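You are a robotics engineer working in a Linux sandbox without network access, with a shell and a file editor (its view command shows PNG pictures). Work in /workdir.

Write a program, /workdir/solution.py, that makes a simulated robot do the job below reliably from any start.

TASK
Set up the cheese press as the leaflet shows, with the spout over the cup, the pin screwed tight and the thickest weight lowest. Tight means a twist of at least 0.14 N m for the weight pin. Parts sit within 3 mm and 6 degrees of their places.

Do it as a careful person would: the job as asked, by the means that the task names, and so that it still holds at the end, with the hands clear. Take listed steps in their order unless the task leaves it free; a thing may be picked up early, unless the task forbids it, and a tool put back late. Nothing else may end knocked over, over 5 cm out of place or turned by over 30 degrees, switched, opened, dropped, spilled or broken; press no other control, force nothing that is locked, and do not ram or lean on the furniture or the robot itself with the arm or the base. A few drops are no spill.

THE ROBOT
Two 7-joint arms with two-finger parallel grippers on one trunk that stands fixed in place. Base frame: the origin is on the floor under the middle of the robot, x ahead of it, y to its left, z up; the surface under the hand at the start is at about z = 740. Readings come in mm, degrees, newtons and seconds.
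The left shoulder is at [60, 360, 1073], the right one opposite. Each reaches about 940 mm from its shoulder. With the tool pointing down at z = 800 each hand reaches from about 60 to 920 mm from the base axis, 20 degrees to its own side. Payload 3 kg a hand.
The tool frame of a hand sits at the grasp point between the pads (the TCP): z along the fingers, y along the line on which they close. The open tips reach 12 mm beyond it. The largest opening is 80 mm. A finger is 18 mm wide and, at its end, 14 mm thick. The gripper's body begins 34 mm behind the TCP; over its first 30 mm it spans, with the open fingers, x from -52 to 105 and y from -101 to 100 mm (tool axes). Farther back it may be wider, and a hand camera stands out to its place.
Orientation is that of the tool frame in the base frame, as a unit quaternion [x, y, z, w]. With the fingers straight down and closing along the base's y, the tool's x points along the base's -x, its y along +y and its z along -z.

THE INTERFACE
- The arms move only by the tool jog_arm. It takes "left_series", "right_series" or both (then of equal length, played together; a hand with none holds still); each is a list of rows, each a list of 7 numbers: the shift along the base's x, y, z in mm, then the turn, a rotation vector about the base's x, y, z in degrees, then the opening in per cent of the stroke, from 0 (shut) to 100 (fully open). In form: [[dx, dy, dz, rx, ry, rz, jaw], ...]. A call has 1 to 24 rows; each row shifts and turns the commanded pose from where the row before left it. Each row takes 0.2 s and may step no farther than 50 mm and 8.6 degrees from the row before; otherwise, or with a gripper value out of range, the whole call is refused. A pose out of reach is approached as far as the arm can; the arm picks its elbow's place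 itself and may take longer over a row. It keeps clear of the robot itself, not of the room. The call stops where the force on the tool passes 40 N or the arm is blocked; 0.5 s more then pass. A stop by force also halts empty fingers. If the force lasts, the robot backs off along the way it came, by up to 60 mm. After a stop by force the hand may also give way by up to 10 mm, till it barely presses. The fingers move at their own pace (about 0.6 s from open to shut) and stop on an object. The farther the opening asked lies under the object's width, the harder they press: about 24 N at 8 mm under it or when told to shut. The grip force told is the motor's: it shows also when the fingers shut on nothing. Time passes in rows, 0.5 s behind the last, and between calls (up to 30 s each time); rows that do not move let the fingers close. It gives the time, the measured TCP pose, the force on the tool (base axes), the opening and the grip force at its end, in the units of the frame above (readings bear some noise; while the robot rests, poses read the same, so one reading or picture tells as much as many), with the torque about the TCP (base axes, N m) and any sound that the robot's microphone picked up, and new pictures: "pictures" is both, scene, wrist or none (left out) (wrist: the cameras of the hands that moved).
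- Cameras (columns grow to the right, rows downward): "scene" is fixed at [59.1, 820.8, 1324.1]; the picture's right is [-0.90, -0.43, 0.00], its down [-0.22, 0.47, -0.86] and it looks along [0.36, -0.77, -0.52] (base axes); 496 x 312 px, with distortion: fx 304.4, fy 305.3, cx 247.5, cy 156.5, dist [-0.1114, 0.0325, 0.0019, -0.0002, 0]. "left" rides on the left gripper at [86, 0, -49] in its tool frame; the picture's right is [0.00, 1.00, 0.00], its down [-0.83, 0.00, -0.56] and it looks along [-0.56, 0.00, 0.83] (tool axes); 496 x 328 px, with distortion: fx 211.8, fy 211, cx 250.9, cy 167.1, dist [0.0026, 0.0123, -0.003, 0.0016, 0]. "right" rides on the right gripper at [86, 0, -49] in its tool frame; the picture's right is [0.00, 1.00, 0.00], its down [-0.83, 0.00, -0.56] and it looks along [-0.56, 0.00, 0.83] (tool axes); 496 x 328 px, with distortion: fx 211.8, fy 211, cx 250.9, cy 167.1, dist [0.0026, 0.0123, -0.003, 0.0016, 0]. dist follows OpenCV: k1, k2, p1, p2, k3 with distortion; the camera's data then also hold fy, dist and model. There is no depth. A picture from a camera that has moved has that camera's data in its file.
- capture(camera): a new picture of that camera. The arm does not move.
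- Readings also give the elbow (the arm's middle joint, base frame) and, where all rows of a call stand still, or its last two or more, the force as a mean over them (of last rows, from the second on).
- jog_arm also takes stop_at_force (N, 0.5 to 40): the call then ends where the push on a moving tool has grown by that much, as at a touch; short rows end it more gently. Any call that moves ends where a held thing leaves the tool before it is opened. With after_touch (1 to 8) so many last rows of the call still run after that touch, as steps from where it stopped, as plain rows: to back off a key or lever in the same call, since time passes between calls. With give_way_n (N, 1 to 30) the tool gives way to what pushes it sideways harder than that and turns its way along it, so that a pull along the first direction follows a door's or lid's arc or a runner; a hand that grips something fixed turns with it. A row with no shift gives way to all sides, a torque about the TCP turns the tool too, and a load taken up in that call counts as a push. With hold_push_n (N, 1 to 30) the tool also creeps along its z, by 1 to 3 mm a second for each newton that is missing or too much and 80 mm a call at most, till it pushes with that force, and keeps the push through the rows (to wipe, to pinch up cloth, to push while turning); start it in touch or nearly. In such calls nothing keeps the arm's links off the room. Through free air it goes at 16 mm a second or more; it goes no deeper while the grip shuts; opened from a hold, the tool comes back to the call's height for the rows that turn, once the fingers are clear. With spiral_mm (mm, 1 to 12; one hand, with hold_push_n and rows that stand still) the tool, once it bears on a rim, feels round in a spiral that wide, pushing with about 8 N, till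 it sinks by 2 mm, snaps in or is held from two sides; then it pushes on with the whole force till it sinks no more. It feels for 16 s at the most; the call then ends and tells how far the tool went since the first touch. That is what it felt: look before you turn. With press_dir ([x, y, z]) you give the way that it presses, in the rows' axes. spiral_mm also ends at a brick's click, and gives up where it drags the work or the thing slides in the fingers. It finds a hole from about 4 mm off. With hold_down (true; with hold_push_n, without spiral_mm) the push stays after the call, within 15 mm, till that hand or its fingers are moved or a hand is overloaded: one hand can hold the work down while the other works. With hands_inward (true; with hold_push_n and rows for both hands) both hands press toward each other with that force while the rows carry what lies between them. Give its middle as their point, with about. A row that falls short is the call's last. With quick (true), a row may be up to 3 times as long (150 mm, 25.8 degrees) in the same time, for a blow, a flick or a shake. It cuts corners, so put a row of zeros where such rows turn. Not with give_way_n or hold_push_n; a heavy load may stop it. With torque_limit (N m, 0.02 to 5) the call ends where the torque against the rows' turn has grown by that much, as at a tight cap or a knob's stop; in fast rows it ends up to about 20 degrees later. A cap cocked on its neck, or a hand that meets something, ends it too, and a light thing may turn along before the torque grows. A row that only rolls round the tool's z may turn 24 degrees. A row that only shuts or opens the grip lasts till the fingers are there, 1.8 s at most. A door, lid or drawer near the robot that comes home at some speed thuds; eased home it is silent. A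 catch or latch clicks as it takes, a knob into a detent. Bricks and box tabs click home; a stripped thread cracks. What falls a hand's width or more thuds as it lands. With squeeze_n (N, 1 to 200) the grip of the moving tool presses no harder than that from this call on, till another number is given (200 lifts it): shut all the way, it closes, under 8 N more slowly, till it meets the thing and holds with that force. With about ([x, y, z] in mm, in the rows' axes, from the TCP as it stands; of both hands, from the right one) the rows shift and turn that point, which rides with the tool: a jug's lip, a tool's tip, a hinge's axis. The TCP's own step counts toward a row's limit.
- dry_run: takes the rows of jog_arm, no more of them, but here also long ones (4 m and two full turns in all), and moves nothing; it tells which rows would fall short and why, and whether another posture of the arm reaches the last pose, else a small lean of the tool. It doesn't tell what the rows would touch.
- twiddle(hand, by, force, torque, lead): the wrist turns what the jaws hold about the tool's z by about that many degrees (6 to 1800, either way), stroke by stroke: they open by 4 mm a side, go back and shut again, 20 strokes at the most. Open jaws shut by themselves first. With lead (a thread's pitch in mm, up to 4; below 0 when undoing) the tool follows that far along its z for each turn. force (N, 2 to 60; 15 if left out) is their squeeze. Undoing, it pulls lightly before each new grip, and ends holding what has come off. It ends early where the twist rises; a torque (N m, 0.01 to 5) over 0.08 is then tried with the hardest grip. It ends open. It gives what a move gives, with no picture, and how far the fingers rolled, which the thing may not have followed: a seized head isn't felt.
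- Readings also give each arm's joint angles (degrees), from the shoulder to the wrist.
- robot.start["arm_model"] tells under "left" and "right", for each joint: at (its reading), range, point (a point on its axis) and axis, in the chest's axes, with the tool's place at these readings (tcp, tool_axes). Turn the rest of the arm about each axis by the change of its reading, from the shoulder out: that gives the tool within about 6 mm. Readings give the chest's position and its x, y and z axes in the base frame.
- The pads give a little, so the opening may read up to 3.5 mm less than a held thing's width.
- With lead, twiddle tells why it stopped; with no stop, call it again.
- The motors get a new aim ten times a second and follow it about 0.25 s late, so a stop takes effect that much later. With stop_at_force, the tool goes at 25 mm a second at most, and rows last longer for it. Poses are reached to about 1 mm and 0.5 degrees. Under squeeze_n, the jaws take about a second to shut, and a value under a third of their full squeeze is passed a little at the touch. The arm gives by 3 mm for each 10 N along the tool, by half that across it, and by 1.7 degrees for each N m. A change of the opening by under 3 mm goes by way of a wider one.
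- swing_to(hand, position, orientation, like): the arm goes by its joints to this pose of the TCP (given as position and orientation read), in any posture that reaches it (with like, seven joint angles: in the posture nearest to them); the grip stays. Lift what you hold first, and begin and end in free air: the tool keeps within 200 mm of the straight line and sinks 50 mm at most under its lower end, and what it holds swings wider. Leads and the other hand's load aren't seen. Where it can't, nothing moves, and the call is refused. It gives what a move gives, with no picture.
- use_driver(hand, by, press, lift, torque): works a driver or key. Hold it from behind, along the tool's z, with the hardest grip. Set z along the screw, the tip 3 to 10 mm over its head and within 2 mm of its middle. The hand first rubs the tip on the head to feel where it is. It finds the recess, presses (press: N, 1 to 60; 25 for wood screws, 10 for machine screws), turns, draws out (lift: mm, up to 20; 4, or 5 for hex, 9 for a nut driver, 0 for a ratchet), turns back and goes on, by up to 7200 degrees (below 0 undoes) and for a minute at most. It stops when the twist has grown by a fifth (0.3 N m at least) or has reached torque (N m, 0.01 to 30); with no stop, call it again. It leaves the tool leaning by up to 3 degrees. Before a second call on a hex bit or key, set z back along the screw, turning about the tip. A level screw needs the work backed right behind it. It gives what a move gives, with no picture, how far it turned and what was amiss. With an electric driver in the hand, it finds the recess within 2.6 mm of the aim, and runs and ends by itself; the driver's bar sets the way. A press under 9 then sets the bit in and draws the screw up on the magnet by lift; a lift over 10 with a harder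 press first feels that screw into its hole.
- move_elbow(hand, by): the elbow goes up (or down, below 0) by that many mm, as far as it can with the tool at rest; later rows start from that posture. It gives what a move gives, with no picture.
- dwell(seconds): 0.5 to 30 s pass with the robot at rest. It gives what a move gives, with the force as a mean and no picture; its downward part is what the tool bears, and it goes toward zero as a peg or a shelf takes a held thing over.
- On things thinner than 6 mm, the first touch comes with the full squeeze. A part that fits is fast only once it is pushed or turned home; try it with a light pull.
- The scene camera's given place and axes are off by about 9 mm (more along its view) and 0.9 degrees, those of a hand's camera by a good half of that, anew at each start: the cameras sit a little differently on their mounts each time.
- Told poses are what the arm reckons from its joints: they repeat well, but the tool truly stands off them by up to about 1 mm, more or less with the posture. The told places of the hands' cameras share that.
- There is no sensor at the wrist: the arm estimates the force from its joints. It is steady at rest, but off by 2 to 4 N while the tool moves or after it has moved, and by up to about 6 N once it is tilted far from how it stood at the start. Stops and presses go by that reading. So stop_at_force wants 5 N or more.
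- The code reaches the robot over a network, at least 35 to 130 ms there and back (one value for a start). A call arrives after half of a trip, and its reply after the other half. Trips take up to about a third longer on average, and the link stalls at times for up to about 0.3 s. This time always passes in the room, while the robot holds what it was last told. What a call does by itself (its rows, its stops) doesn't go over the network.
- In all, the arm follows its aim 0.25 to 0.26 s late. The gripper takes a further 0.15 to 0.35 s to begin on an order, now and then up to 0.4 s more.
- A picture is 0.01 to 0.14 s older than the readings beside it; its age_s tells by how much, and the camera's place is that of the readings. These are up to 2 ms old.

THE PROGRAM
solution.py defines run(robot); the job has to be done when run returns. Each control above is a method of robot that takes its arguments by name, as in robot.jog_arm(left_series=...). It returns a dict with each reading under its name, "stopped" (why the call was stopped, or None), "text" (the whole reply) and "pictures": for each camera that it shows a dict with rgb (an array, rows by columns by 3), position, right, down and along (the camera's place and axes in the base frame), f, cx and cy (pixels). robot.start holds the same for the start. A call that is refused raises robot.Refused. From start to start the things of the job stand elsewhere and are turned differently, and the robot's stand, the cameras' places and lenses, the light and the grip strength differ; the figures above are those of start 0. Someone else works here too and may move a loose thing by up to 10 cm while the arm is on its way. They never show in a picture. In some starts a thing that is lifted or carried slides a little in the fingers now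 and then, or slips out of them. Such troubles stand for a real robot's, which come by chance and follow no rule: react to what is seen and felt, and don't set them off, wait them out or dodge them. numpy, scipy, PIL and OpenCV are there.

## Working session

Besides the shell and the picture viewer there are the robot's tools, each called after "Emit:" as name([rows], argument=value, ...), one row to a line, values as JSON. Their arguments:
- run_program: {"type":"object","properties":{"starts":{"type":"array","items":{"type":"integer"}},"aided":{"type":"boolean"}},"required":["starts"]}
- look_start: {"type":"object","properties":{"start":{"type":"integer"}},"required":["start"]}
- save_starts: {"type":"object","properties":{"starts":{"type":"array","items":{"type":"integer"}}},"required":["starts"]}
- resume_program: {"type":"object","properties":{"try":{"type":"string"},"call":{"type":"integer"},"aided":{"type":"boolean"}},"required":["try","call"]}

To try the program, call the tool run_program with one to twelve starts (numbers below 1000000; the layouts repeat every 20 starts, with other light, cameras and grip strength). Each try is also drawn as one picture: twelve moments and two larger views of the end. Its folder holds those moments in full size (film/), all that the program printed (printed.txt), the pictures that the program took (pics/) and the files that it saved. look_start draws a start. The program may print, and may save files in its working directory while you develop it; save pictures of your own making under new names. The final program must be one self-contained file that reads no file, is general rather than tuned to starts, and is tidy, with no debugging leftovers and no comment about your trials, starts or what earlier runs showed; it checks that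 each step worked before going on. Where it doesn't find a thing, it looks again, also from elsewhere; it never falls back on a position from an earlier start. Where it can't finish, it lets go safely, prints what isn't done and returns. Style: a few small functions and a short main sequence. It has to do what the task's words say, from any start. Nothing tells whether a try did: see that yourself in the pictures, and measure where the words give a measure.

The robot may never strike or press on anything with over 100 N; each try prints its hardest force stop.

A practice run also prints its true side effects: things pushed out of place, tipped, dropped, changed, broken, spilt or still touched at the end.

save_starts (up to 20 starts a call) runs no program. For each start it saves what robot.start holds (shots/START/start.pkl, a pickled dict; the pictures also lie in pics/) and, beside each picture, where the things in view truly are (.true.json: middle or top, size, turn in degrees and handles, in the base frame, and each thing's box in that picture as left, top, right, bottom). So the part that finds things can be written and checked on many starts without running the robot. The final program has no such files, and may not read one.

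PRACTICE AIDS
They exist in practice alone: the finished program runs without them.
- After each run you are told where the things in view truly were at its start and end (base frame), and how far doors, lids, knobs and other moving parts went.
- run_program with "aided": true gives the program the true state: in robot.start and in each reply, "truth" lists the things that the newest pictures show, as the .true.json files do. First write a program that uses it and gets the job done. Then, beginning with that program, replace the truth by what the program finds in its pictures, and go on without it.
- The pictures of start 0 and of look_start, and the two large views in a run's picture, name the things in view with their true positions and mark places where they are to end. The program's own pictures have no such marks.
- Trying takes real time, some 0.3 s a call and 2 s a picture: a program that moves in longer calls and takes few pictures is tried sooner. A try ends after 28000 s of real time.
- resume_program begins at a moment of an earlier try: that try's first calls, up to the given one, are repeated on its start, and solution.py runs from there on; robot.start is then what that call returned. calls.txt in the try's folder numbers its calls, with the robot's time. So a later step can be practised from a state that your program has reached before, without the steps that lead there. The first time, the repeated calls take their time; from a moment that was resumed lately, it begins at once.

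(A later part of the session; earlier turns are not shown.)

```bash
cd /workdir; cut -c1-260 runs/013_start18/log.txt | head -135
```

```text
[22 38s 57r]   search base 8 True [635.5  -6.9 738.6] h-2.2 t0.0 0.79 7054 err=[ 1.3  3.4 -1.4] tilt 0 yaw -0.2
[30 56s 81r] calibrated right 4 [-1.8 -0.3  3.3] [0.29, 0.18, 0.14] [633.8  -9.6 740.1] h-3.0 t0.0
[42 82s 112r] calibrated left 4 [ 0.   0.2 -1.1] [-0.07, -0.07, 0.06] [633.8  -9.  740. ] h-2.1 t0.0
[42 82s 113r]   search leaflet 12 True [ 770.5 -156.4  740. ] h8.0 t0.0 0.66 3958 err=[ 4.1 -0.  -0.5] tilt 0 yaw -0.0
[42 82s 115r]   search board 12 True [544.4 281.9 740. ] h0.8 t0.0 0.77 5322 
[42 82s 116r]   search board 12 True [ 540.2 -320.1  740. ] h-0.2 t0.0 0.74 5343 
[42 82s 120r]   search plate 12 True [637.4 238.5 756.4] h-179.2 t0.1 0.74 5581 err=[ 1.4  1.5 -0.6] tilt 0 yaw -0.2
[42 82s 120r]   search mould 12 True [399.9 330.5 748.8] h0.0 t0.1 0.83 1458 err=[-2.1  0.5  0.8] tilt 0
[42 82s 125r]   search tray 12 True [487.7 182.6 748. ] h0.6 t0.1 0.81 5677 err=[-0.3  0.4 -0.1] tilt 0 yaw -0.4
[42 82s 125r]   search follower 12 True [ 402.8 -193.6  748.9] h0.0 t0.0 0.75 1877 err=[-1.2  2.4  0.9] tilt 0
[42 82s 126r]   search thick weight 12 True [ 402.9 -400.3  746.4] h-0.0 t0.0 0.79 441 err=[-2.1  0.7 -1.6] tilt 0
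[42 82s 126r]   search medium weight 12 True [ 530.  -445.1  745.5] h0.0 t0.0 0.81 696 err=[-2.   0.9 -2.5] tilt 0
[42 82s 127r]   search thin weight 12 True [424.2 -63.6 740.8] h0.0 t0.0 0.87 1868 err=[0.2 0.4 0.8] tilt 0
[42 82s 129r]   search post 12 True [ 669.5 -258.4  741.2] h0.0 t0.1 0.74 866 err=[ 2.5 -1.3 -6.8] tilt 0
[42 82s 131r]   search post 12 True [ 669.2 -313.7  742.3] h-0.0 t0.2 0.73 609 err=[ 1.9 -1.7 -5.7] tilt 0
[42 82s 133r]   search post 12 True [ 667.  -368.7  744.4] h-0.0 t0.1 0.72 386 err=[ 0.1 -1.6 -3.6] tilt 0
[42 82s 135r]   search post 12 True [ 669.5 -203.1  743.7] h0.0 t0.2 0.71 1183 err=[ 2.7 -1.  -4.3] tilt 0
[42 82s 137r]   search pusher 12 True [ 477.8 -548.5  736.9] h0.0 t0.0 0.73 685 err=[-3.2  0.5 -3.1] tilt 0
[42 82s 142r]   search cup 12 True [ 765.3 -472.2  739. ] h-0.0 t0.0 0.81 680 err=[-1.7 -0.2 -1. ] tilt 0
[42 82s 150r]   search pin 12 True [ 550.8 -375.5  745.3] h0.0 t0.0 0.68 454 err=[-2.2 -0.5 -2.7] tilt 0
[42 82s 150r] STEP cup (robot calls took 107r)
[42 82s 151r]  plan cup direct right pitch 0
[47 125s 194r]   #16 confirm cup True [ 769.  -471.4  736.8] h-0.0 t0.0 d [ 3.7  0.9 -2.2] 0.87 541 err=[ 2.   0.6 -3.2] tilt 0
[51 131s 202r]   #17 confirm cup True [ 768.3 -471.4  739.5] h-0.0 t0.1 d [-0.7 -0.1  2.7] 0.75 819 err=[ 1.3  0.6 -0.5] tilt 0
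[55 137s 211r]   took cup 52.1
[59 145s 226r]   #18 inhand cup d [-1.6  0.9 -0.3] [-0.3 -1.   0. ] 0.91 471 err=[ 2.7  1.  -1. ] tilt 0
[59 145s 226r]   #18 confirm base True [635.1  -9.9 739.4] h-2.9 t0.1 d [ 1.3 -0.9 -0.6] 0.88 1791 err=[ 0.9  0.8 -0.6] tilt 0 yaw -0.9
[62 149s 233r]   #19 inhand cup d [ 1.5  0.  -1.2] [-0. -1.  0.] 0.89 439 err=[2.  1.  1.1] tilt 1
[62 149s 233r]   #19 confirm base True [634.9 -10.  739.5] h-2.8 t0.2 d [-0.2 -0.1  0.2] 0.89 1423 err=[ 0.7  0.6 -0.4] tilt 0 yaw -0.8
[65 152s 241r]   #20 inhand cup d [-1.1 -0.2  1.2] [-0.  1.  0.] 0.96 473 err=[ 2.2  0.2 -0.4] tilt 2
[65 152s 241r]   #20 confirm base True [635.2 -10.2 739.4] h-2.7 t0.2 d [ 0.3 -0.2 -0.1] 0.77 1184 err=[ 1.1  0.3 -0.6] tilt 0 yaw -0.7
[68 155s 247r]    jog_arm {'stop_at_force': 6} STOP stopped in row 3 (right hand): the force on the tool changed by as much as was asked; the commanded pose now lies on the row's line, as far along as the tool got [530.2, -6.1, 780.4] F [1.1, 0.6, 1.1] T [-0.0
[69 156s 249r]    jog_arm {'stop_at_force': 6} STOP stopped in row 2 (right hand): the force on the tool changed by as much as was asked; the commanded pose now lies on the row's line, as far along as the tool got [530.4, -5.7, 780.4] F [0.4, -0.7, 0.8] T [0.0
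[70 158s 251r]    jog_arm {'stop_at_force': 6} STOP stopped in row 2 (right hand): the force on the tool changed by as much as was asked; the commanded pose now lies on the row's line, as far along as the tool got [531.7, -5.6, 777.2] F [0.9, -0.7, 0.9] T [-0.
[70 158s 251r]   inserted off [0.9 0.1 1. ] F [0.9, -0.7, 0.9]
[74 163s 259r]   #21 confirm cup True [530.6  -5.3 744.1] h12.1 t0.0 d [-2.1  0.   0.1] 0.77 588 err=[0.6 0.7 0.1] tilt 0
[74 163s 259r]   #21 confirm base True [635.3 -10.3 739. ] h-2.8 t0.3 d [ 0.  -0.1 -0.3] 0.86 2449 err=[ 1.1  0.3 -0.9] tilt 0 yaw -0.8
[74 163s 259r]  placed cup [-1.3 -0.1  1.3] h14.9 t0.3 True
[74 163s 259r] STEP post (robot calls took 215r)
[74 163s 259r]  plan post direct right pitch 0
[77 168s 265r]   #22 confirm post True [ 661.2 -260.4  744.9] h0.1 t3.6 d [-8.3 -2.   3.7] 0.78 219 err=[-1.5 -0.1 -3.3] tilt 0
[77 168s 265r]   search post 1 True [ 665.3 -310.8  750.6] h-0.0 t0.1 0.84 218 err=[-1.6  1.1  2.6] tilt 0
[77 168s 266r]   search post 1 True [ 685.1 -163.6  742.8] h0.4 t10.4 0.79 110 err=[11.8 24.2 -6.6] tilt 0
[77 168s 266r]   search post 1 True [ 675.6 -185.9  747.3] h0.1 t5.0 0.89 219 err=[ 5.2  9.4 -1.1] tilt 0
[77 168s 266r]   approach again
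[77 168s 266r]  plan post direct right pitch 0
[79 171s 270r]   #23 confirm post True [ 662.  -259.3  747. ] h0.0 t2.5 d [0.9 1.1 2.1] 0.80 202 err=[-1.9 -0.3 -1.1] tilt 0
[82 174s 274r]   #24 confirm post True [ 661.8 -259.6  749.1] h0.0 t2.0 d [-0.2 -0.3  2.1] 0.85 316 err=[-2.6 -1.   1. ] tilt 0
[86 180s 282r]   took post 13.2
[89 186s 295r]   #25 inhand post d [-0.7  0.5  0.4] [-0.1 -2.2 -0. ] 0.92 276 err=[ 0.4  1.1 -0.1] tilt 2
[89 186s 295r]   #25 confirm base True [633.4  -8.2 739.6] h-2.9 t0.3 d [-1.9  2.1  0.6] 0.96 1459 err=[-0.8  2.4 -0.3] tilt 0 yaw -0.9
[92 189s 304r]   #26 inhand post d [-0.8 -0.3  0.4] [-0.1  1.5 -0. ] 0.86 283 err=[-1.1  0.5 -0.6] tilt 0
[92 189s 304r]   #26 confirm base True [633.3  -8.2 739.7] h-2.9 t0.2 d [-0.1  0.   0. ] 0.95 1622 err=[-0.8  2.5 -0.3] tilt 0 yaw -0.9
[95 193s 311r]    jog_arm {'stop_at_force': 6} STOP stopped in row 4 (right hand): the force on the tool changed by as much as was asked; the commanded pose now lies on the row's line, as far along as the tool got [681.7, 63.7, 948.9] F [1.8, 0.1, 0.5] T [-0.0
[96 194s 314r]    jog_arm {'stop_at_force': 6} STOP stopped in row 3 (right hand): the force on the tool changed by as much as was asked; the commanded pose now lies on the row's line, as far along as the tool got [681.3, 63.1, 948.9] F [1.3, -0.5, 1.4] T [0.1
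[97 211s 359r]    jog_arm {'hold_push_n': 8, 'spiral_mm': 4, 'press_dir': [0, 0, -1]} STOP None [682.2, 63.5, 947.5] F [0.1, -0.5, 9.3] T [-0.18, 0.36, 0.08] gap 13.2 right joints allow a turn about the tool's z of: [120.0, -230.0] | the right tool went since 
[98 212s 362r]    jog_arm {'stop_at_force': 6} STOP stopped in row 3 (right hand): the force on the tool changed by as much as was asked; the commanded pose now lies on the row's line, as far along as the tool got [683.5, 63.1, 947.6] F [1.2, -0.4, 1.2] T [-0.
[98 212s 362r] PRINT post: it does not go in
[102 216s 372r]   #27 inhand post d [ 0.4 -0.2 -1.6] [-0.3 -0.9  0. ] 0.93 276 err=[0.6 1.5 0.7] tilt 1
[102 216s 372r]   #27 confirm base True [633.4  -8.2 739.8] h-2.9 t0.2 d [0.1 0.  0.2] 0.95 1461 err=[-0.7  2.5 -0.1] tilt 0 yaw -0.9
[105 220s 381r]   #28 inhand post d [-0.5 -0.2  0.3] [ 0.1  2.1 -0. ] 0.92 285 err=[-0.6 -0.7 -0. ] tilt 0
[105 220s 381r]   #28 confirm base True [633.5  -8.4 739.8] h-2.9 t0.1 d [ 0.  -0.2  0. ] 0.94 1618 err=[-0.7  2.3 -0.1] tilt 0 yaw -0.9
[108 223s 388r]    jog_arm {'stop_at_force': 6} STOP stopped in row 4 (right hand): the force on the tool changed by as much as was asked; the commanded pose now lies on the row's line, as far along as the tool got [681.5, 62.4, 947.3] F [0.2, 1.3, 2.3] T [-0.
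[109 224s 391r]    jog_arm {'stop_at_force': 6} STOP stopped in row 3 (right hand): the force on the tool changed by as much as was asked; the commanded pose now lies on the row's line, as far along as the tool got [681.2, 62.6, 947.3] F [0.4, 0.7, 2.5] T [-0.
[110 242s 435r]    jog_arm {'hold_push_n': 8, 'spiral_mm': 4, 'press_dir': [0, 0, -1]} STOP None [681.1, 63.1, 945.8] F [-0.1, -1.9, 10.0] T [0.09, 0.01, 0.02] gap 13.2 right joints allow a turn about the tool's z of: [120.0, -230.0] | the right tool went sinc
[111 243s 438r]    jog_arm {'stop_at_force': 6} STOP stopped in row 3 (right hand): the force on the tool changed by as much as was asked; the commanded pose now lies on the row's line, as far along as the tool got [680.9, 63.5, 945.4] F [-0.9, -1.1, 2.2] T [0
[111 243s 438r] PRINT post: it does not go in
[115 246s 447r]   #29 inhand post d [ 0.5 -0.2 -0.5] [ 0.1 -1.3  0. ] 0.79 277 err=[ 0.3  0.7 -0.6] tilt 1
[115 246s 447r]   #29 confirm base True [633.2  -8.6 740.1] h-3.0 t0.1 d [-0.2 -0.2  0.3] 0.94 1381 err=[-0.9  2.1  0.1] tilt 0 yaw -1.0
[118 250s 455r]   #30 inhand post d [-0.4  0.4  3. ] [-0.1  1.1 -0. ] 0.78 319 err=[-0.7  0.1 -3.9] tilt 0
[118 250s 455r]   #30 confirm base True [633.3  -8.5 740. ] h-3.0 t0.1 d [ 0.1  0.1 -0.1] 0.93 1546 err=[-0.9  2.3  0. ] tilt 0 yaw -1.0
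[121 254s 464r]   inserted off [-0.5 -0.1 -1.6] F [1.2, 1.2, 1.5]
[125 260s 472r]   #31 confirm post True [682.   63.6 768.6] h-2.7 t0.1 d [ 0.3 -0.4  2.2] 0.84 209 err=[-0.8  0.5  0.6] tilt 0
[125 260s 472r]   #31 confirm base True [633.1  -8.3 739.9] h-3.0 t0.1 d [-0.2  0.2 -0.1] 0.96 1387 err=[-1.   2.5 -0. ] tilt 0 yaw -1.0
[125 260s 472r]  placed post [ 0.1 -0.7  0.8] h0.3 t0.1 True
[125 260s 472r] STEP post (robot calls took 425r)
[125 260s 473r]  plan post direct right pitch 0
[127 264s 478r]   #32 confirm post True [ 665.8 -311.3  750.5] h-0.0 t0.1 d [ 0.4 -0.4 -0.1] 0.86 202 err=[-1.2  0.6  2.5] tilt 0
[127 264s 479r]   search post 1 True [ 668.5 -200.8  748. ] h-0.0 t0.1 0.88 255 err=[ 1.7  1.1 -0. ] tilt 0
[127 264s 479r]   approach again
[127 264s 479r]  plan post direct right pitch 0
[129 266s 483r]   #33 confirm post True [ 666.1 -310.9  750.6] h-0.0 t0.1 d [0.3 0.4 0. ] 0.83 204 err=[-0.9  0.9  2.6] tilt 0
[132 270s 488r]   #34 confirm post True [ 661.  -311.3  748.9] h0.0 t2.1 d [-5.1 -0.3 -1.7] 0.85 320 err=[-2.8  0.7  0.8] tilt 0
[136 276s 499r]   took post 13.2
[139 281s 512r]   #35 inhand post d [ 0.4  0.6 -0.2] [-0.1 -2.7  0. ] 0.90 280 err=[-0.   0.7  0.6] tilt 2
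[139 281s 512r]   #35 confirm base True [634.7  -8.7 740.5] h-2.9 t0.1 d [ 1.5 -0.5  0.6] 0.94 2210 err=[0.5 2.  0.6] tilt 0 yaw -0.9
[139 281s 512r]   search post 1 True [676.4  48.2 777.5] h0.0 t0.1 0.82 293 err=[ -6.5 -14.8   9.5] tilt 0
[139 281s 513r]   search post 1 True [ 665.1 -199.   757.4] h-0.0 t0.1 0.71 294 err=[-1.8  3.1  9.4] tilt 0
[139 281s 513r]   approach again
[141 284s 518r]   #36 inhand post d [ 0.  -0.1 -0.1] [ 0.  0. -0.] 0.89 280 err=[0.  0.8 0.7] tilt 1
[141 284s 518r]   #36 confirm base True [634.8  -8.8 740.9] h-2.9 t0.1 d [ 0.1 -0.1  0.3] 0.95 2205 err=[0.6 1.9 0.9] tilt 0 yaw -0.9
[144 287s 527r]   #37 inhand post d [-0.7 -0.2  0.4] [-0.1  1.7 -0. ] 0.86 280 err=[-1.9 -0.2  0.2] tilt 1
[144 287s 527r]   #37 confirm base True [634.7  -8.9 740.7] h-2.9 t0.2 d [-0.  -0.1 -0.2] 0.95 2442 err=[0.6 1.8 0.8] tilt 0 yaw -0.9
[147 291s 533r]    jog_arm {'stop_at_force': 6} STOP stopped in row 4 (right hand): the force on the tool changed by as much as was asked; the commanded pose now lies on the row's line, as far along as the tool got [676.3, -85.9, 948.2] F [0.2, 0.8, 1.4] T [-0
[148 292s 536r]    jog_arm {'stop_at_force': 6} STOP stopped in row 3 (right hand): the force on the tool changed by as much as was asked; the commanded pose now lies on the row's line, as far along as the tool got [676.3, -86.2, 946.9] F [0.8, -0.2, 0.7] T [0
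[149 310s 580r]    jog_arm {'hold_push_n': 8, 'spiral_mm': 4, 'press_dir': [0, 0, -1]} STOP None [677.5, -85.3, 923.9] F [1.9, 0.0, 8.0] T [-0.11, 0.35, 0.0] gap 13.2 right joints allow a turn about the tool's z of: [120.0, -240.0] | the right tool went since 
[150 311s 583r]   inserted off [ 1.4  0.7 -1.2] F [0.7, 0.7, 9.5]
[154 318s 592r]   #38 confirm post True [675.8 -86.7 769.3] h16.7 t0.0 d [-1.6 -0.6  2. ] 0.83 207 err=[-0.1  0.3  1.3] tilt 0
[154 318s 592r]   #38 confirm base True [634.8  -9.  740.6] h-2.9 t0.2 d [ 0.1 -0.1 -0. ] 0.95 2206 err=[0.7 1.7 0.7] tilt 0 yaw -0.9
[154 318s 592r]  placed post [-0.2 -0.4  0.8] h19.7 t0.2 True
[154 318s 592r] STEP post (robot calls took 541r)
[154 318s 593r]  plan post direct left pitch 0
[158 330s 610r]   #39 confirm post False [676.4  48.2 777.5] h0.0 t0.1 d [0. 0. 0.] 0.24 93 err=[ -6.5 -14.8   9.5] tilt 0
[158 330s 610r]   search post 1 True [685.8  75.  777.7] h0.0 t2.5 0.72 179 err=[2.3 8.4 9.6] tilt 0
[158 330s 610r]   approach again
[158 330s 611r]  plan post direct left pitch 0
[160 334s 617r]   #40 confirm post True [681.2  67.5 774.8] h0.0 t0.0 d [-4.6 -7.5 -2.8] 0.83 177 err=[-1.7  4.6  6.8] tilt 0
[163 338s 621r]   #41 confirm post True [682.6  64.4 769.2] h-0.0 t0.2 d [ 1.4 -3.2 -5.6] 0.84 263 err=[-0.2  1.5  1.2] tilt 0
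[163 338s 621r]   approach again
[163 338s 622r]  plan post direct left pitch 0
[166 342s 628r]   #42 confirm post True [682.4  64.3 769.6] h-0.0 t0.1 d [-0.2 -0.1  0.4] 0.82 179 err=[-0.6  1.4  1.6] tilt 0
[166 342s 628r]   search post 1 True [ 670.9 -215.7  744.9] h0.0 t2.2 0.91 262 err=[  4.  -10.3  -3.2] tilt 0
[166 342s 628r]   approach again
[166 342s 629r]  plan post direct left pitch 0
[168 344s 632r]   #43 confirm post True [682.2  64.4 770. ] h-0.0 t0.1 d [-0.2  0.1  0.4] 0.82 180 err=[-0.8  1.5  2. ] tilt 0
[171 347s 638r]   #44 confirm post True [682.5  64.2 769.3] h-0.0 t0.2 d [ 0.3 -0.1 -0.7] 0.87 263 err=[-0.4  1.5  1.3] tilt 0
[175 354s 646r]   took post 13.2
[178 357s 655r]   #45 inhand post d [ 0.4  1.  -1.5] [ 0.2 -0.1 -0. ] 0.79 314 err=[-0.3  1.7  3.4] tilt 0
[178 357s 655r]   #45 confirm base True [633.8  -8.9 740.2] h-2.1 t0.2 d [-1.   0.1 -0.5] 0.85 1632 err=[-0.3  1.4  0.3] tilt 0 yaw -0.1
[182 364s 668r]   #46 inhand post d [ 0.3  0.2 -0.6] [ 0.1 -0.  -0. ] 0.77 318 err=[0.1 2.  3.9] tilt 0
[182 364s 668r]   #46 confirm base True [634.4  -8.7 739.8] h-2.2 t0.2 d [ 0.6  0.1 -0.4] 0.84 1967 err=[ 0.2  1.5 -0.1] tilt 0 yaw -0.2
[185 368s 677r]   #47 inhand post d [-0.5 -0.3  2.7] [-0.   0.7  0. ] 0.85 319 err=[-0.3  1.6  0.2] tilt 0
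[185 368s 677r]   #47 confirm base True [634.8  -8.8 739.6] h-2.2 t0.3 d [ 0.4 -0.1 -0.1] 0.85 2138 err=[ 0.7  1.5 -0.2] tilt 0 yaw -0.2
[188 371s 685r]    jog_arm {'stop_at_force': 6} STOP stopped in row 4 (left hand): the force on the tool changed by as much as was asked; the commanded pose now lies on the row's line, as far along as the tool got [592.3, 66.8, 949.0] F [0.0, 0.5, -1.9] T [-0.
[189 374s 692r]    jog_arm {'stop_at_force': 6} STOP stopped in row 9 (left hand): the force on the tool changed by as much as was asked; the commanded pose now lies on the row's line, as far along as the tool got [592.5, 66.7, 926.5] F [0.7, 1.2, -0.5] T [-0.
[189 374s 692r]   inserted off [0.  0.1 1. ] F [0.7, 1.2, -0.5]
[193 379s 701r]   #48 confirm post True [592.4  68.3 769.3] h-2.2 t0.1 d [-0.2 -0.1  0.4] 0.78 202 err=[-0.6  1.4  1.3] tilt 0
[193 379s 701r]   #48 confirm base True [634.7  -9.  739.6] h-2.2 t0.3 d [-0.1 -0.2 -0. ] 0.85 2050 err=[ 0.6  1.3 -0.2] tilt 0 yaw -0.2
[193 379s 701r]  placed post [-0.4  0.6  1.5] h-0.0 t0.3 True
[193 379s 701r] STEP post (robot calls took 644r)
[193 379s 701r]  plan post direct right pitch 0
[197 390s 716r]   #49 confirm post False [ 670.9 -215.7  744.9] h0.0 t2.2 d [0. 0. 0.] 0.15 175 err=[  4.  -10.3  -3.2] tilt 0
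[197 390s 716r]   search post 1 True [ 665.7 -364.6  764.5] h-0.0 t0.1 0.82 299 err=[-1.2  2.4 16.5] tilt 0
[197 390s 716r]   approach again
[197 390s 717r]  plan post direct right pitch 0
```

View /workdir/runs/013_start18/film.png

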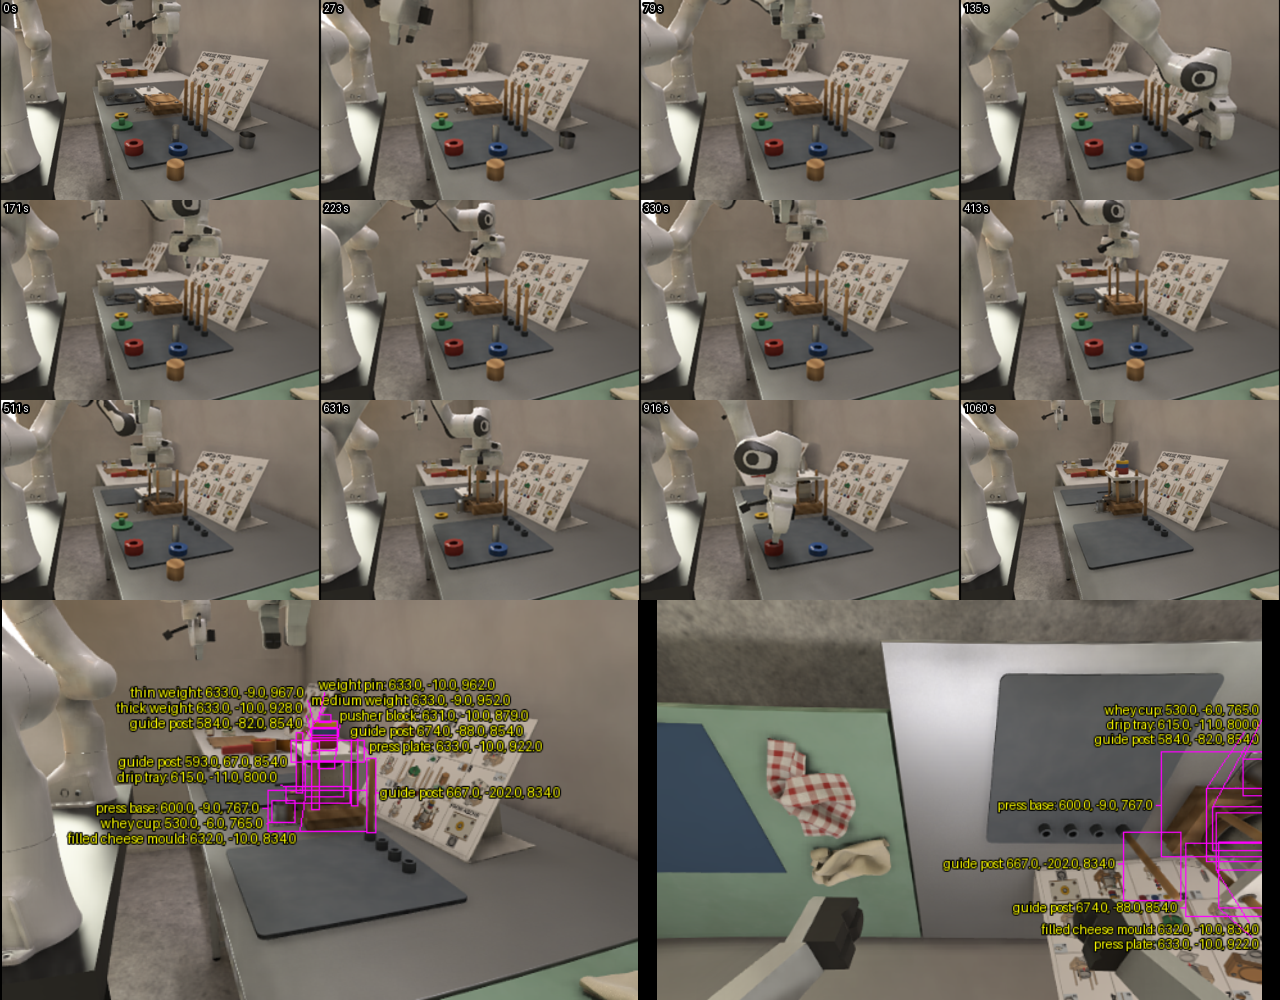

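```bash
cd /workdir; sed -e 's/the force on the tool changed by as much as was asked; the commanded pose now lies on the row.s line, as far along as the tool got//' runs/013_start18/log.txt | cut -c1-210 | sed -n '136,400p'
```

```text
[199 393s 721r]   #50 confirm post True [ 664.8 -366.   763.3] h-0.0 t0.1 d [-0.9 -1.4 -1.2] 0.64 202 err=[-2.2  0.9 15.3] tilt 0
[202 397s 727r]   #51 confirm post True [ 658.3 -365.8  760.1] h-0.0 t3.1 d [-6.4  0.2 -3.3] 0.65 323 err=[-4.   0.9 11.9] tilt 0
[206 403s 736r]   took post 12.8
[209 407s 744r]   #52 inhand post d [-1.2  0.3 11.4] [ 0.1 -3.  -0. ] 0.82 294 err=[-0.4  0.2  0.5] tilt 3
[209 407s 744r]   #52 confirm base True [634.4  -9.7 740. ] h-2.9 t0.3 d [-0.3 -0.7  0.3] 0.84 1985 err=[0.3 1.  0.1] tilt 0 yaw -0.9
[209 407s 745r]   approach again
[212 410s 749r]   #53 inhand post d [ 0.3 -0.  -0.5] [-0.1 -0.5 -0. ] 0.87 293 err=[0.2 0.2 0.8] tilt 0
[212 410s 749r]   #53 confirm base True [634.5  -9.6 740.1] h-2.9 t0.3 d [0.1 0.1 0.1] 0.85 1870 err=[0.4 1.1 0.3] tilt 0 yaw -0.9
[215 413s 757r]   #54 inhand post d [-0.1  0.3  0.2] [0.1 1.2 0. ] 0.83 295 err=[-1.6  0.1  0.6] tilt 1
[215 413s 757r]   #54 confirm base True [634.5  -9.6 739.8] h-2.9 t0.3 d [-0.  -0.  -0.2] 0.84 2004 err=[0.4 1.1 0. ] tilt 0 yaw -0.9
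[218 418s 765r]    jog_arm {'stop_at_force': 6} STOP stopped in row 9 (right hand):  [587.0, -82.4, 937.0] F [1.4, 0.3, 3.4] T [-0.21, 0.12, 0.03] gap 12.6 right joints allow a turn about the tool's z of: [120.
[218 418s 765r]   inserted off [0.5 0.4 0.7] F [1.4, 0.3, 3.4]
[222 423s 772r]   #55 confirm post True [585.6 -82.3 768.7] h27.5 t0.0 d [-0.8 -0.4 -0.1] 0.74 181 err=[-0.4  0.7  0.7] tilt 0
[222 423s 772r]   #55 confirm base True [634.2  -9.6 740. ] h-2.9 t0.3 d [-0.3  0.1  0.2] 0.86 2063 err=[0.1 1.2 0.2] tilt 0 yaw -0.9
[222 423s 772r]  placed post [-0.  -0.1  0.4] h30.4 t0.3 True
[222 423s 772r] STEP tray (robot calls took 712r)
[222 423s 775r]  plan tray direct right pitch 10
[224 430s 782r]   #56 confirm tray True [487.1 182.7 748.2] h-0.1 t0.1 d [-0.6  0.1  0.2] 0.88 1777 err=[-0.9  0.7  0.1] tilt 0 yaw -1.1
[227 434s 788r]   #57 confirm tray True [487.3 182.5 748.3] h-0.2 t0.1 d [ 0.2 -0.2  0.1] 0.83 2166 err=[-0.6  0.5  0.2] tilt 0 yaw -1.2
[230 437s 794r]   #58 confirm tray True [487.6 182.4 748.2] h-0.5 t0.2 d [ 0.3 -0.1 -0.1] 0.78 2463 err=[-0.4  0.5  0.1] tilt 0 yaw -1.5
[234 443s 806r]   took tray 4.4
[237 448s 821r]   #59 inhand tray d [-4.4 -0.8  2.5] [-0.2 -0.8  0.9] 0.73 1922 err=[ 3.4  4.1 -1.7] tilt 1 yaw -2.7
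[237 448s 821r]   #59 confirm base True [632.5  -9.6 739.9] h-3.1 t0.4 d [-1.7 -0.  -0.1] 0.91 2237 err=[-1.6  1.3  0.1] tilt 0 yaw -1.1
[241 456s 845r]   #60 inhand tray d [ 2.4  1.2 -0.4] [-0.6 -2.8 -0.6] 0.72 2037 err=[1.1 2.  0.7] tilt 3 yaw -0.4
[241 456s 845r]   #60 confirm base True [633.1  -9.5 739.7] h-2.6 t0.5 d [ 0.7  0.  -0.2] 0.84 2351 err=[-0.9  1.  -0.1] tilt 0 yaw -0.6
[244 459s 859r]   #61 inhand tray d [-2.9 -1.6  2.6] [ 0.7 -1.4  2.4] 0.67 1989 err=[ 3.1  3.6 -1.3] tilt 0 yaw -2.9
[244 459s 859r]   #61 confirm base True [633.5  -9.6 739.6] h-2.5 t0.5 d [ 0.3 -0.1 -0.1] 0.77 2525 err=[-0.5  0.9 -0.1] tilt 0 yaw -0.5
[247 463s 869r]   inserted off [ 1.2  0.4 -0.9] F [1.8, 1.3, 3.0]
[251 469s 883r]   #62 confirm tray True [632.8 -10.3 790.2] h-0.1 t0.1 d [-2.4 -1.1  1.3] 0.81 1992 err=[-0.1  0.7  0.1] tilt 0 yaw -1.1
[251 469s 883r]   #62 confirm base True [633.5  -9.9 739.7] h-2.7 t0.5 d [-0.  -0.3  0.1] 0.84 1966 err=[-0.5  0.7  0. ] tilt 0 yaw -0.7
[251 469s 883r]  placed tray [-1.  -0.3  0.5] h2.6 t0.4 True
[251 469s 883r] STEP mould (robot calls took 819r)
[251 469s 884r]  plan mould direct left pitch 0
[256 482s 907r]   #63 confirm mould True [402.  331.6 748. ] h0.0 t0.0 d [ 2.1  1.2 -0.8] 0.91 902 err=[0.  1.6 0. ] tilt 0
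[259 485s 913r]   #64 confirm mould True [402.  331.6 748.2] h0.0 t0.0 d [-0.  -0.1  0.2] 0.89 1107 err=[0.  1.6 0.2] tilt 0
[262 489s 919r]   #65 confirm mould True [402.2 331.7 748.3] h0.0 t0.1 d [0.2 0.1 0.1] 0.86 1291 err=[0.2 1.7 0.3] tilt 0
[266 495s 930r]   took mould 4.8
[270 503s 951r]   #66 inhand mould d [-0.3 -0.3 -0.6] [ 0.4 -0.2  0.2] 0.88 1163 err=[ 1.   0.1 -0.6] tilt 0
[270 503s 951r]   #66 confirm tray True [632.3  -9.7 790.2] h0.8 t0.1 d [-0.5  0.7 -0. ] 0.84 783 err=[-0.7  1.1  0.1] tilt 0 yaw -0.2
[274 510s 967r]   #67 inhand mould d [0.7 0.2 0.3] [ 0.   0.  -0.5] 0.87 1177 err=[ 0.6  0.  -0.3] tilt 1
[274 510s 967r]   #67 confirm tray True [632.9  -9.6 790.6] h1.0 t0.1 d [0.6 0.  0.4] 0.85 942 err=[-0.   1.   0.4] tilt 0 yaw -0.0
[277 513s 979r]   #68 inhand mould d [-0.3  0.2  0.1] [ 0.1 -0.   0.2] 0.86 1186 err=[0.3 0.2 0.5] tilt 0
[277 513s 979r]   #68 confirm tray True [633.3  -9.9 790.8] h1.2 t0.1 d [ 0.4 -0.3  0.2] 0.85 1198 err=[0.4 0.7 0.7] tilt 0 yaw 0.2
[280 517s 991r]   inserted off [-0.6 -0.2 -0.2] F [0.1, 0.6, -0.2]
[284 523s 1008r]   #69 confirm mould True [632.3  -9.3 793.9] h-158.5 t0.1 d [-0.4  0.4 -0. ] 0.86 1165 err=[ 0.3  0.6 -0.1] tilt 0
[284 523s 1008r]   #69 confirm tray True [633.1  -9.7 790.7] h1.2 t0.2 d [-0.2  0.2 -0. ] 0.85 995 err=[0.2 1.  0.6] tilt 0 yaw 0.2
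[284 523s 1008r]  placed mould [-0.9  0.3 -0.3] h-159.7 t0.1 True
[284 523s 1008r] STEP follower (robot calls took 942r)
[284 523s 1009r]  plan follower direct right pitch 0
[288 535s 1031r]   #70 confirm follower True [ 405.  -194.8  746.9] h0.0 t0.0 d [ 2.2 -1.2 -2. ] 0.78 555 err=[ 1.   1.2 -1.1] tilt 0
[291 538s 1038r]   #71 confirm follower True [ 404.9 -194.9  747.2] h0.0 t0.0 d [-0.1 -0.1  0.3] 0.81 657 err=[ 0.9  1.1 -0.8] tilt 0
[294 542s 1044r]   #72 confirm follower True [ 405.  -195.1  747.4] h0.0 t0.1 d [ 0.1 -0.2  0.1] 0.78 804 err=[ 1.   0.9 -0.6] tilt 0
[298 548s 1055r]   took follower 23.3
[301 553s 1068r]   #73 inhand follower d [-0.9 -0.1 -0.6] [-0.4  0.   0. ] 0.61 752 err=[-0.2  1.5  0.2] tilt 0
[301 553s 1068r]   #73 confirm mould True [631.2  -8.7 794.3] h-158.5 t0.1 d [-1.   0.7  0.3] 0.83 641 err=[-0.7  1.3  0.3] tilt 0
[305 559s 1081r]   #74 inhand follower d [0.5 0.1 0.1] [-0.1 -0.4 -0. ] 0.58 755 err=[ 0.1  1.5 -0.1] tilt 0
[305 559s 1081r]   #74 confirm mould True [631.4  -8.7 794. ] h-158.5 t0.2 d [ 0.2 -0.1 -0.3] 0.83 681 err=[-0.5  1.2 -0. ] tilt 0
[308 564s 1093r]    jog_arm {'stop_at_force': 6} STOP stopped in row 11 (right hand):  [631.4, -9.0, 874.8] F [0.6, 1.5, 1.6] T [-0.17, 0.24, 0.02] gap 23.3 right joints allow a turn about the tool's z of: [200
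[308 564s 1093r]   inserted off [-0.4  0.5  0.1] F [0.6, 1.5, 1.6]
[312 569s 1104r]   #75 confirm follower True [631.2 -11.2 851.6] h61.6 t0.0 d [ 0.1 -2.7  2.6] 0.59 481 err=[ 0.2 -1.2  2.6] tilt 0
[312 569s 1104r]   #75 confirm mould True [631.1  -9.1 794.3] h-158.5 t0.3 d [-0.2 -0.4  0.4] 0.89 958 err=[-0.7  0.8  0.3] tilt 0
[312 569s 1104r]  placed follower [0.8 1.7 2.3] h-139.9 t0.3 True
[312 569s 1104r] STEP pusher (robot calls took 1036r)
[312 569s 1104r]  plan pusher direct right pitch 0
[315 577s 1117r]   #76 confirm pusher True [ 482.1 -548.7  739.4] h0.0 t0.0 d [ 4.4 -0.2  2.5] 0.88 475 err=[ 1.1  0.3 -0.6] tilt 0
[315 577s 1118r]   search medium weight 1 True [ 533.4 -446.   748.5] h0.0 t0.0 0.89 485 err=[1.4 0.  0.5] tilt 0
[318 580s 1125r]   #77 confirm pusher True [ 482.2 -548.8  740. ] h0.0 t0.0 d [ 0.1 -0.1  0.6] 0.93 604 err=[ 1.2  0.2 -0. ] tilt 0
[322 587s 1140r]   took pusher 44.7
[325 594s 1158r]   #78 inhand pusher d [-1.   0.7 -0.2] [-0.5  0.5 -0. ] 0.75 440 err=[0.7 1.  0.4] tilt 0
[325 594s 1158r]   #78 confirm follower True [630.6  -9.8 850.7] h61.6 t0.1 d [-0.6  1.4 -0.9] 0.67 418 err=[-0.4  0.3  1.7] tilt 0
[329 599s 1170r]   #79 inhand pusher d [ 1.  -0.3 -0. ] [-0.1  0.   0. ] 0.73 441 err=[ 0.6  1.1 -0. ] tilt 1
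[329 599s 1170r]   #79 confirm follower True [631.1  -9.3 849.3] h61.6 t0.1 d [ 0.5  0.4 -1.4] 0.81 189 err=[0.1 0.7 0.3] tilt 0
[332 604s 1183r]    jog_arm {'stop_at_force': 6} STOP stopped in row 11 (right hand):  [631.6, -7.7, 890.9] F [1.7, 1.4, 2.7] T [-0.25, 0.1, -0.02] gap 44.5 right joints allow a turn about the tool's z of: [180
[332 604s 1183r]   inserted off [0.2 1.  0. ] F [1.7, 1.4, 2.7]
[336 609s 1195r]   #80 confirm pusher True [631.2  -8.1 859.2] h92.0 t0.0 d [-0.   0.4 -0.1] 0.84 524 err=[0.2 0.9 0.2] tilt 0
[336 609s 1195r]   #80 confirm follower True [633.9  -6.9 850.1] h61.6 t0.1 d [2.8 2.4 0.8] 0.49 225 err=[2.9 3.1 1.1] tilt 0
[336 609s 1195r]  placed pusher [-2.3  1.8 -0.9] h30.4 t0.1 False
[336 609s 1195r] PRINT pusher: the pusher does not sit in its place
[336 609s 1195r]  plan pusher direct right pitch 0
[339 613s 1200r]   #81 confirm pusher True [630.7  -8.6 860.5] h92.0 t0.0 d [-0.5 -0.5  1.3] 0.81 502 err=[-0.3  0.4  1.5] tilt 0
[342 616s 1206r]   #82 confirm pusher True [630.9  -8.3 859.2] h92.0 t0.0 d [ 0.1  0.3 -1.3] 0.77 502 err=[-0.1  0.7  0.2] tilt 0
[346 623s 1217r]   took pusher 45.1
[349 626s 1223r]   #83 inhand pusher d [-0.2  0.4 -0.3] [0.1 0.4 0. ] 0.72 469 err=[0.3 1.7 0.1] tilt 0
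[349 626s 1223r]   #83 confirm follower True [631.1  -8.4 848.4] h61.6 t0.1 d [-2.8 -1.5 -1.7] 0.64 447 err=[ 0.1  1.6 -0.6] tilt 0
[352 629s 1231r]   #84 inhand pusher d [0.6 0.3 0.2] [ 0.1  0.2 -0. ] 0.76 458 err=[ 0.2  1.1 -0.1] tilt 1
[352 629s 1231r]   #84 confirm follower True [630.8  -8.8 848.4] h61.6 t0.1 d [-0.3 -0.3 -0. ] 0.77 179 err=[-0.2  1.3 -0.6] tilt 0
[355 634s 1242r]    jog_arm {'stop_at_force': 6} STOP stopped in row 11 (right hand):  [630.9, -8.1, 891.4] F [3.4, -0.6, 4.4] T [-0.12, 0.25, 0.09] gap 45.1 right joints allow a turn about the tool's z of: [18
[355 634s 1242r]   inserted off [-0.5 -0.1  1. ] F [3.4, -0.6, 4.4]
[359 639s 1251r]   #85 confirm pusher True [629.8  -9.2 860.1] h71.6 t0.0 d [-0.4 -0.3  0.7] 0.81 525 err=[-0.2  0.8  1.1] tilt 0
[359 639s 1251r]   #85 confirm follower True [631.7  -9.1 849.8] h61.6 t0.1 d [ 0.9 -0.3  1.4] 0.46 144 err=[0.6 0.9 0.8] tilt 0
[359 639s 1251r]  placed pusher [-0.9  1.6  0.3] h9.9 t0.1 True
[359 639s 1251r] STEP plate (robot calls took 1180r)
[359 639s 1251r]  plan plate direct left pitch 0
[364 652s 1271r]   #86 confirm base True [633.3  -9.5 739.3] h-2.2 t0.5 d [-0.2  0.4 -0.4] 0.84 985 err=[-0.7  0.7 -0.4] tilt 0 yaw -0.2
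[366 656s 1279r]   #87 confirm plate True [637.  238.5 756.7] h-179.1 t0.1 d [-0.4 -0.1  0.2] 0.85 1582 err=[ 1.1  1.5 -0.3] tilt 0 yaw -0.1
[369 659s 1287r]   #88 confirm plate True [637.1 238.9 756.8] h-179.0 t0.2 d [0.1 0.4 0.1] 0.93 1934 err=[ 1.2  1.9 -0.2] tilt 0 yaw -0.0
[372 663s 1295r]   #89 confirm plate True [637.2 239.1 756.8] h-179.0 t0.3 d [0.2 0.3 0.1] 0.87 2310 err=[ 1.3  2.2 -0.2] tilt 0 yaw -0.0
[376 670s 1310r]   took plate 23.7
[379 675s 1326r]   #90 inhand plate d [-0.5  0.8  0.3] [ 0.1  0.2 -0. ] 0.76 2573 err=[ 2.1  1.5 -0.4] tilt 0 yaw -0.0
[379 675s 1326r]   #90 confirm base True [633.4  -9.4 739.4] h-2.1 t0.5 d [0.1 0.2 0.1] 0.88 941 err=[-0.6  0.8 -0.3] tilt 0 yaw -0.1
[382 679s 1335r]   #91 inhand plate d [ 0.1 -0.1 -0.5] [-0.1 -0.   0. ] 0.78 2580 err=[ 2.   1.3 -0.3] tilt 0 yaw -0.1
[382 679s 1336r]   #91 confirm base True [633.5  -9.1 739.6] h-2.0 t0.5 d [0.1 0.2 0.2] 0.85 1050 err=[-0.4  1.  -0.1] tilt 0 yaw -0.0
[385 684s 1348r]   inserted off [0.7 0.1 0.7] F [0.5, 0.1, -2.2]
[389 690s 1357r]   #92 confirm plate True [635.4  -9.4 898.4] h177.9 t0.2 d [-0.3 -0.1 -0.9] 0.91 1757 err=[ 1.4  1.6 -0.6] tilt 0 yaw -0.1
[389 690s 1357r]   #92 confirm base True [633.3  -9.2 739.4] h-2.1 t0.5 d [-0.2 -0.  -0.2] 0.88 791 err=[-0.7  1.  -0.2] tilt 0 yaw -0.1
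[389 690s 1357r]  placed plate [ 0.6  0.2 -0. ] h180.0 t0.4 True
[389 690s 1357r] STEP pin (robot calls took 1284r)
[389 690s 1357r]  plan pin direct right pitch 0
[394 701s 1371r]   #93 confirm pin True [ 554.5 -374.   745.9] h0.1 t0.0 d [3.8 1.5 0.6] 0.81 120 err=[ 1.5  1.  -2.1] tilt 0
[398 706s 1381r]   #94 confirm pin True [ 553.4 -374.1  748.3] h0.1 t0.1 d [-1.1 -0.1  2.4] 0.74 222 err=[0.5 0.9 0.3] tilt 0
[401 710s 1386r]   #95 confirm pin True [ 553.5 -374.4  748.4] h0.0 t0.1 d [ 0.  -0.3  0.1] 0.83 300 err=[0.5 0.5 0.4] tilt 0
[405 716s 1398r]   took pin 23.1
[408 722s 1419r]   #96 inhand pin d [-1.  -0.2  0.9] [-0.4  0.5  0. ] 0.83 191 err=[1.2 1.  0.1] tilt 0
[408 722s 1419r]   #96 confirm plate True [634.2  -9.  898.4] h177.2 t0.2 d [-1.2  0.4  0. ] 0.89 1320 err=[ 0.2  2.  -0.6] tilt 0 yaw -0.8
[411 725s 1431r]   #97 inhand pin d [-0.4 -0.1 -0. ] [0.2 0.7 0. ] 0.81 192 err=[ 1.4  1.2 -0.8] tilt 1
[411 725s 1431r]   #97 confirm plate True [634.3  -9.2 898.7] h177.2 t0.3 d [ 0.1 -0.2  0.3] 0.88 1490 err=[ 0.4  1.7 -0.3] tilt 0 yaw -0.8
[414 729s 1443r]    jog_arm {'stop_at_force': 6} STOP stopped in row 4 (right hand):  [634.6, -10.4, 982.6] F [1.3, 1.4, 1.8] T [-0.14, 0.07, 0.08] gap 23.1 right joints allow a turn about the tool's z of: [120
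[414 729s 1443r]   inserted off [ 0.8 -0.2  1.2] F [1.3, 1.4, 1.8]
[418 734s 1455r]   #98 confirm pin True [635.5  -9.2 940. ] h31.8 t0.0 d [0.3 0.5 0. ] 0.77 233 err=[ 0.5  0.8 -0. ] tilt 0
[418 734s 1455r]   #98 confirm plate True [634.8  -8.9 898.6] h177.3 t0.3 d [ 0.5  0.4 -0.1] 0.89 1201 err=[-0.1  1.1 -0.4] tilt 0 yaw -0.7
[418 734s 1455r]  placed pin [-0.6  0.2  1.4] h-145.5 t0.2 True
[421 736s 1460r]   #99 confirm plate True [634.8  -8.6 898.6] h177.3 t0.3 d [-0.   0.2  0.1] 0.91 1173 err=[-0.2  1.3 -0.4] tilt 0 yaw -0.7
[424 739s 1467r]   #100 confirm plate True [634.9  -8.8 898.6] h177.3 t0.3 d [ 0.1 -0.1 -0. ] 0.90 1360 err=[-0.   1.2 -0.4] tilt 0 yaw -0.7
[427 807s 1655r]    twiddle {'hand': 'right', 'by': 1800, 'force': 20, 'torque': 0.3, 'lead': 1.25} STOP None [632.7, -8.9, 980.0] F [1.1, 1.3, -0.4] T [-0.16, 0.15, 0.14] gap 37.4 fingers rolled: 1000.0 | stro
[428 869s 1825r]    twiddle {'hand': 'right', 'by': 1800, 'force': 20, 'torque': 0.3, 'lead': 1.25} STOP None [632.4, -8.5, 978.6] F [1.8, 1.4, 1.8] T [-0.13, 0.34, 0.01] gap 36.3 fingers rolled: 900.0 | stroke
[429 904s 1924r]    twiddle {'hand': 'right', 'by': 1800, 'force': 20, 'torque': 0.3, 'lead': 1.25} STOP the twist at the wrist rose to the torque asked for [632.6, -10.1, 977.7] F [0.8, 2.9, 2.0] T [-0.36, 0.0
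[431 906s 1929r]   #101 confirm plate True [632.3  -8.4 898.5] h175.2 t0.3 d [-2.5  0.4 -0.1] 0.88 1090 err=[-0.6  1.5 -0.5] tilt 0 yaw -0.8
[431 906s 1929r]   #101 confirm pin True [633.   -8.4 932.7] h175.2 t0.1 d [0.5 0.1 1.2] 0.81 263 err=[ 0.   1.6 -0.3] tilt 0
[431 906s 1929r] STEP thick weight (robot calls took 1855r)
[431 906s 1929r]  plan thick weight direct right pitch 10
[433 912s 1937r]   #102 confirm thick weight True [ 405.6 -400.3  747.9] h-0.0 t0.0 d [2.7 0.  1.5] 0.84 435 err=[ 0.6  0.7 -0.1] tilt 0
[436 916s 1944r]   #103 confirm thick weight True [ 405.7 -400.4  748.2] h-0.0 t0.0 d [ 0.1 -0.1  0.3] 0.79 610 err=[0.7 0.6 0.2] tilt 0
[440 923s 1958r]    jog_arm {} STOP stopped in row 6 (right hand): the held thing left the tool; the commanded pose is now the measured one [406.1, -400.1, 811.8] F [0.2, 3.1, 0.7] T [-0.37, -0.06, -0.1] gap 0.
[440 923s 1958r] PRINT thick weight: it slipped out of the fingers
[448 936s 1983r]   search thick weight 3 True [ 404.1 -399.2  747.9] h0.0 t0.0 0.89 639 err=[ 0.1  0.8 -0.1] tilt 0
[448 936s 1984r]  plan thick weight direct right pitch 10
[450 941s 1993r]   #107 confirm thick weight True [ 404.9 -399.1  748.2] h0.0 t0.0 d [0.9 0.1 0.4] 0.87 419 err=[0.9 0.9 0.2] tilt 0
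[454 946s 2004r]   #108 confirm thick weight True [ 405.1 -399.3  748.3] h0.0 t0.0 d [ 0.2 -0.1  0. ] 0.75 608 err=[1.1 0.7 0.3] tilt 0
[458 953s 2019r]   took thick weight 56.9
[461 960s 2034r]   #109 inhand thick weight d [-0.6  0.8 -0. ] [-0.4 -0.3 -0. ] 0.70 639 err=[0.6 1.2 0.5] tilt 0
[461 960s 2034r]   #109 confirm plate True [632.7  -8.7 898.6] h175.2 t0.3 d [ 0.3 -0.3  0.1] 0.87 767 err=[-0.2  1.2 -0.4] tilt 0 yaw -0.8
[464 963s 2041r]   #110 inhand thick weight d [ 0.1 -0.2 -0.2] [ 0.1  0.3 -0. ] 0.73 638 err=[1.1 1.  0.6] tilt 0
[464 963s 2041r]   #110 confirm plate True [632.9  -8.9 898.5] h175.2 t0.4 d [ 0.3 -0.2 -0.1] 0.89 892 err=[ 0.1  1.  -0.5] tilt 0 yaw -0.8
[467 970s 2056r]   inserted off [ 0.1 -0.4 -1.7] F [0.1, 2.1, -3.2]
[471 976s 2064r]   #111 confirm thick weight True [633.3  -9.2 912.7] h40.5 t0.0 d [-0.   0.2  1.9] 0.87 348 err=[ 0.3  0.8 -0.3] tilt 0
[471 976s 2064r]   #111 confirm plate True [633.3  -9.  898.3] h175.2 t0.4 d [ 0.3 -0.  -0.2] 0.92 1011 err=[ 0.4  0.9 -0.7] tilt 0 yaw -0.8
[471 976s 2064r]  placed thick weight [0.  0.2 0.4] h-134.7 t0.3 True
[471 976s 2064r] STEP medium weight (robot calls took 1987r)
[471 976s 2064r]  plan medium weight direct right pitch 0
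[473 981s 2072r]   #112 confirm medium weight True [ 533.1 -445.4  748. ] h-0.0 t0.0 d [-0.3  0.5 -0.5] 0.87 456 err=[ 1.1  0.6 -0. ] tilt 0
[477 986s 2080r]   #113 confirm medium weight True [ 533.1 -445.4  748.3] h-0.0 t0.0 d [-0.   0.   0.3] 0.79 618 err=[1.1 0.6 0.3] tilt 0
[481 992s 2092r]   took medium weight 55.9
[484 999s 2110r]   #114 inhand medium weight d [-0.  -0.1  0.3] [-0.4  0.1  0. ] 0.76 585 err=[0.1 0.4 0.4] tilt 0
[484 999s 2110r]   #114 confirm plate True [632.7  -8.6 898.4] h175.3 t0.4 d [-0.6  0.4  0.1] 0.89 1046 err=[-0.2  1.3 -0.6] tilt 0 yaw -0.7
[487 1002s 2120r]   #115 inhand medium weight d [-0.3 -0.  -0.2] [0.1 0.1 0. ] 0.75 585 err=[0.6 1.2 0. ] tilt 0
[487 1002s 2120r]   #115 confirm plate True [632.8  -8.7 898.4] h175.3 t0.4 d [ 0.2 -0.1 -0. ] 0.90 1131 err=[-0.   1.2 -0.6] tilt 0 yaw -0.7
[490 1008s 2136r]    jog_arm {'stop_at_force': 6} STOP stopped in row 18 (right hand):  [633.0, -8.7, 963.3] F [1.6, -0.2, 0.2] T [0.01, 0.06, 0.05] gap 55.9 right joints allow a turn about the tool's z of: [12
[490 1008s 2136r]   inserted off [0.3 0.6 0.7] F [1.6, -0.2, 0.2]
[494 1014s 2145r]   #116 confirm medium weight True [633.2  -8.6 943. ] h40.4 t0.0 d [-0.2 -0.2 -0. ] 0.86 392 err=[0.2 0.4 0. ] tilt 0
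[494 1014s 2145r]   #116 confirm plate True [633.   -8.9 898.5] h175.3 t0.4 d [ 0.2 -0.2  0.1] 0.92 1177 err=[ 0.2  1.  -0.5] tilt 0 yaw -0.7
[494 1014s 2145r]  placed medium weight [ 0.1 -0.5  0.5] h-134.9 t0.4 True
[494 1014s 2145r] STEP thin weight (robot calls took 2067r)
[494 1014s 2146r]  plan thin weight direct right pitch 0
[496 1017s 2151r]   #117 confirm thin weight True [423.9 -63.  739.6] h-0.0 t0.0 d [-0.2  0.6 -1.2] 0.94 380 err=[-0.1  1.  -0.4] tilt 0
[500 1022s 2159r]   #118 confirm thin weight True [424.2 -63.2 740.1] h-0.0 t0.0 d [ 0.3 -0.3  0.4] 0.93 498 err=[0.2 0.8 0.1] tilt 0
[503 1026s 2166r]   #119 confirm thin weight True [424.4 -63.2 740. ] h-0.0 t0.0 d [ 0.2  0.  -0.1] 0.82 627 err=[ 0.4  0.8 -0. ] tilt 0
[507 1033s 2179r]   took thin weight 57.1
[510 1038s 2192r]   #120 inhand thin weight d [-0.3  0.1 -0.1] [-0.1  0.   0. ] 0.70 618 err=[ 0.5  1.2 -0.2] tilt 0
[510 1038s 2192r]   #120 confirm plate True [633.2  -8.7 898.2] h175.3 t0.4 d [ 0.1  0.2 -0.3] 0.91 1105 err=[ 0.3  1.2 -0.8] tilt 0 yaw -0.7
[513 1042s 2200r]   #121 inhand thin weight d [ 0.4  0.3 -0.2] [-0.1  0.3 -0. ] 0.68 620 err=[0.7 0.8 0.7] tilt 1
[513 1042s 2200r]   #121 confirm plate True [633.1  -8.8 898.4] h175.3 t0.4 d [-0.1 -0.1  0.2] 0.90 1164 err=[ 0.2  1.1 -0.6] tilt 0 yaw -0.7
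[516 1047s 2211r]    jog_arm {'stop_at_force': 6} STOP stopped in row 12 (right hand):  [634.1, -9.1, 975.1] F [1.1, 1.4, -0.3] T [-0.38, 0.08, 0.17] gap 57.1 right joints allow a turn about the tool's z of: [1
[516 1047s 2211r]   inserted off [0.4 0.5 1.1] F [1.1, 1.4, -0.3]
[520 1052s 2220r]   #122 confirm thin weight True [633.7  -8.5 961. ] h-9.7 t0.0 d [-0.1  0.  -0.6] 0.91 424 err=[0.7 0.5 0. ] tilt 0
[520 1052s 2221r]   #122 confirm plate True [633.   -8.7 898.4] h175.3 t0.4 d [-0.2  0.1 -0. ] 0.91 1079 err=[ 0.1  1.1 -0.6] tilt 0 yaw -0.7
[520 1052s 2221r]  placed thin weight [-0.4 -0.5  0.6] h174.9 t0.4 True
[520 1052s 2221r] PRINT The press is set up.
[523 1060s 2231r] END (robot calls took 2151r)
```

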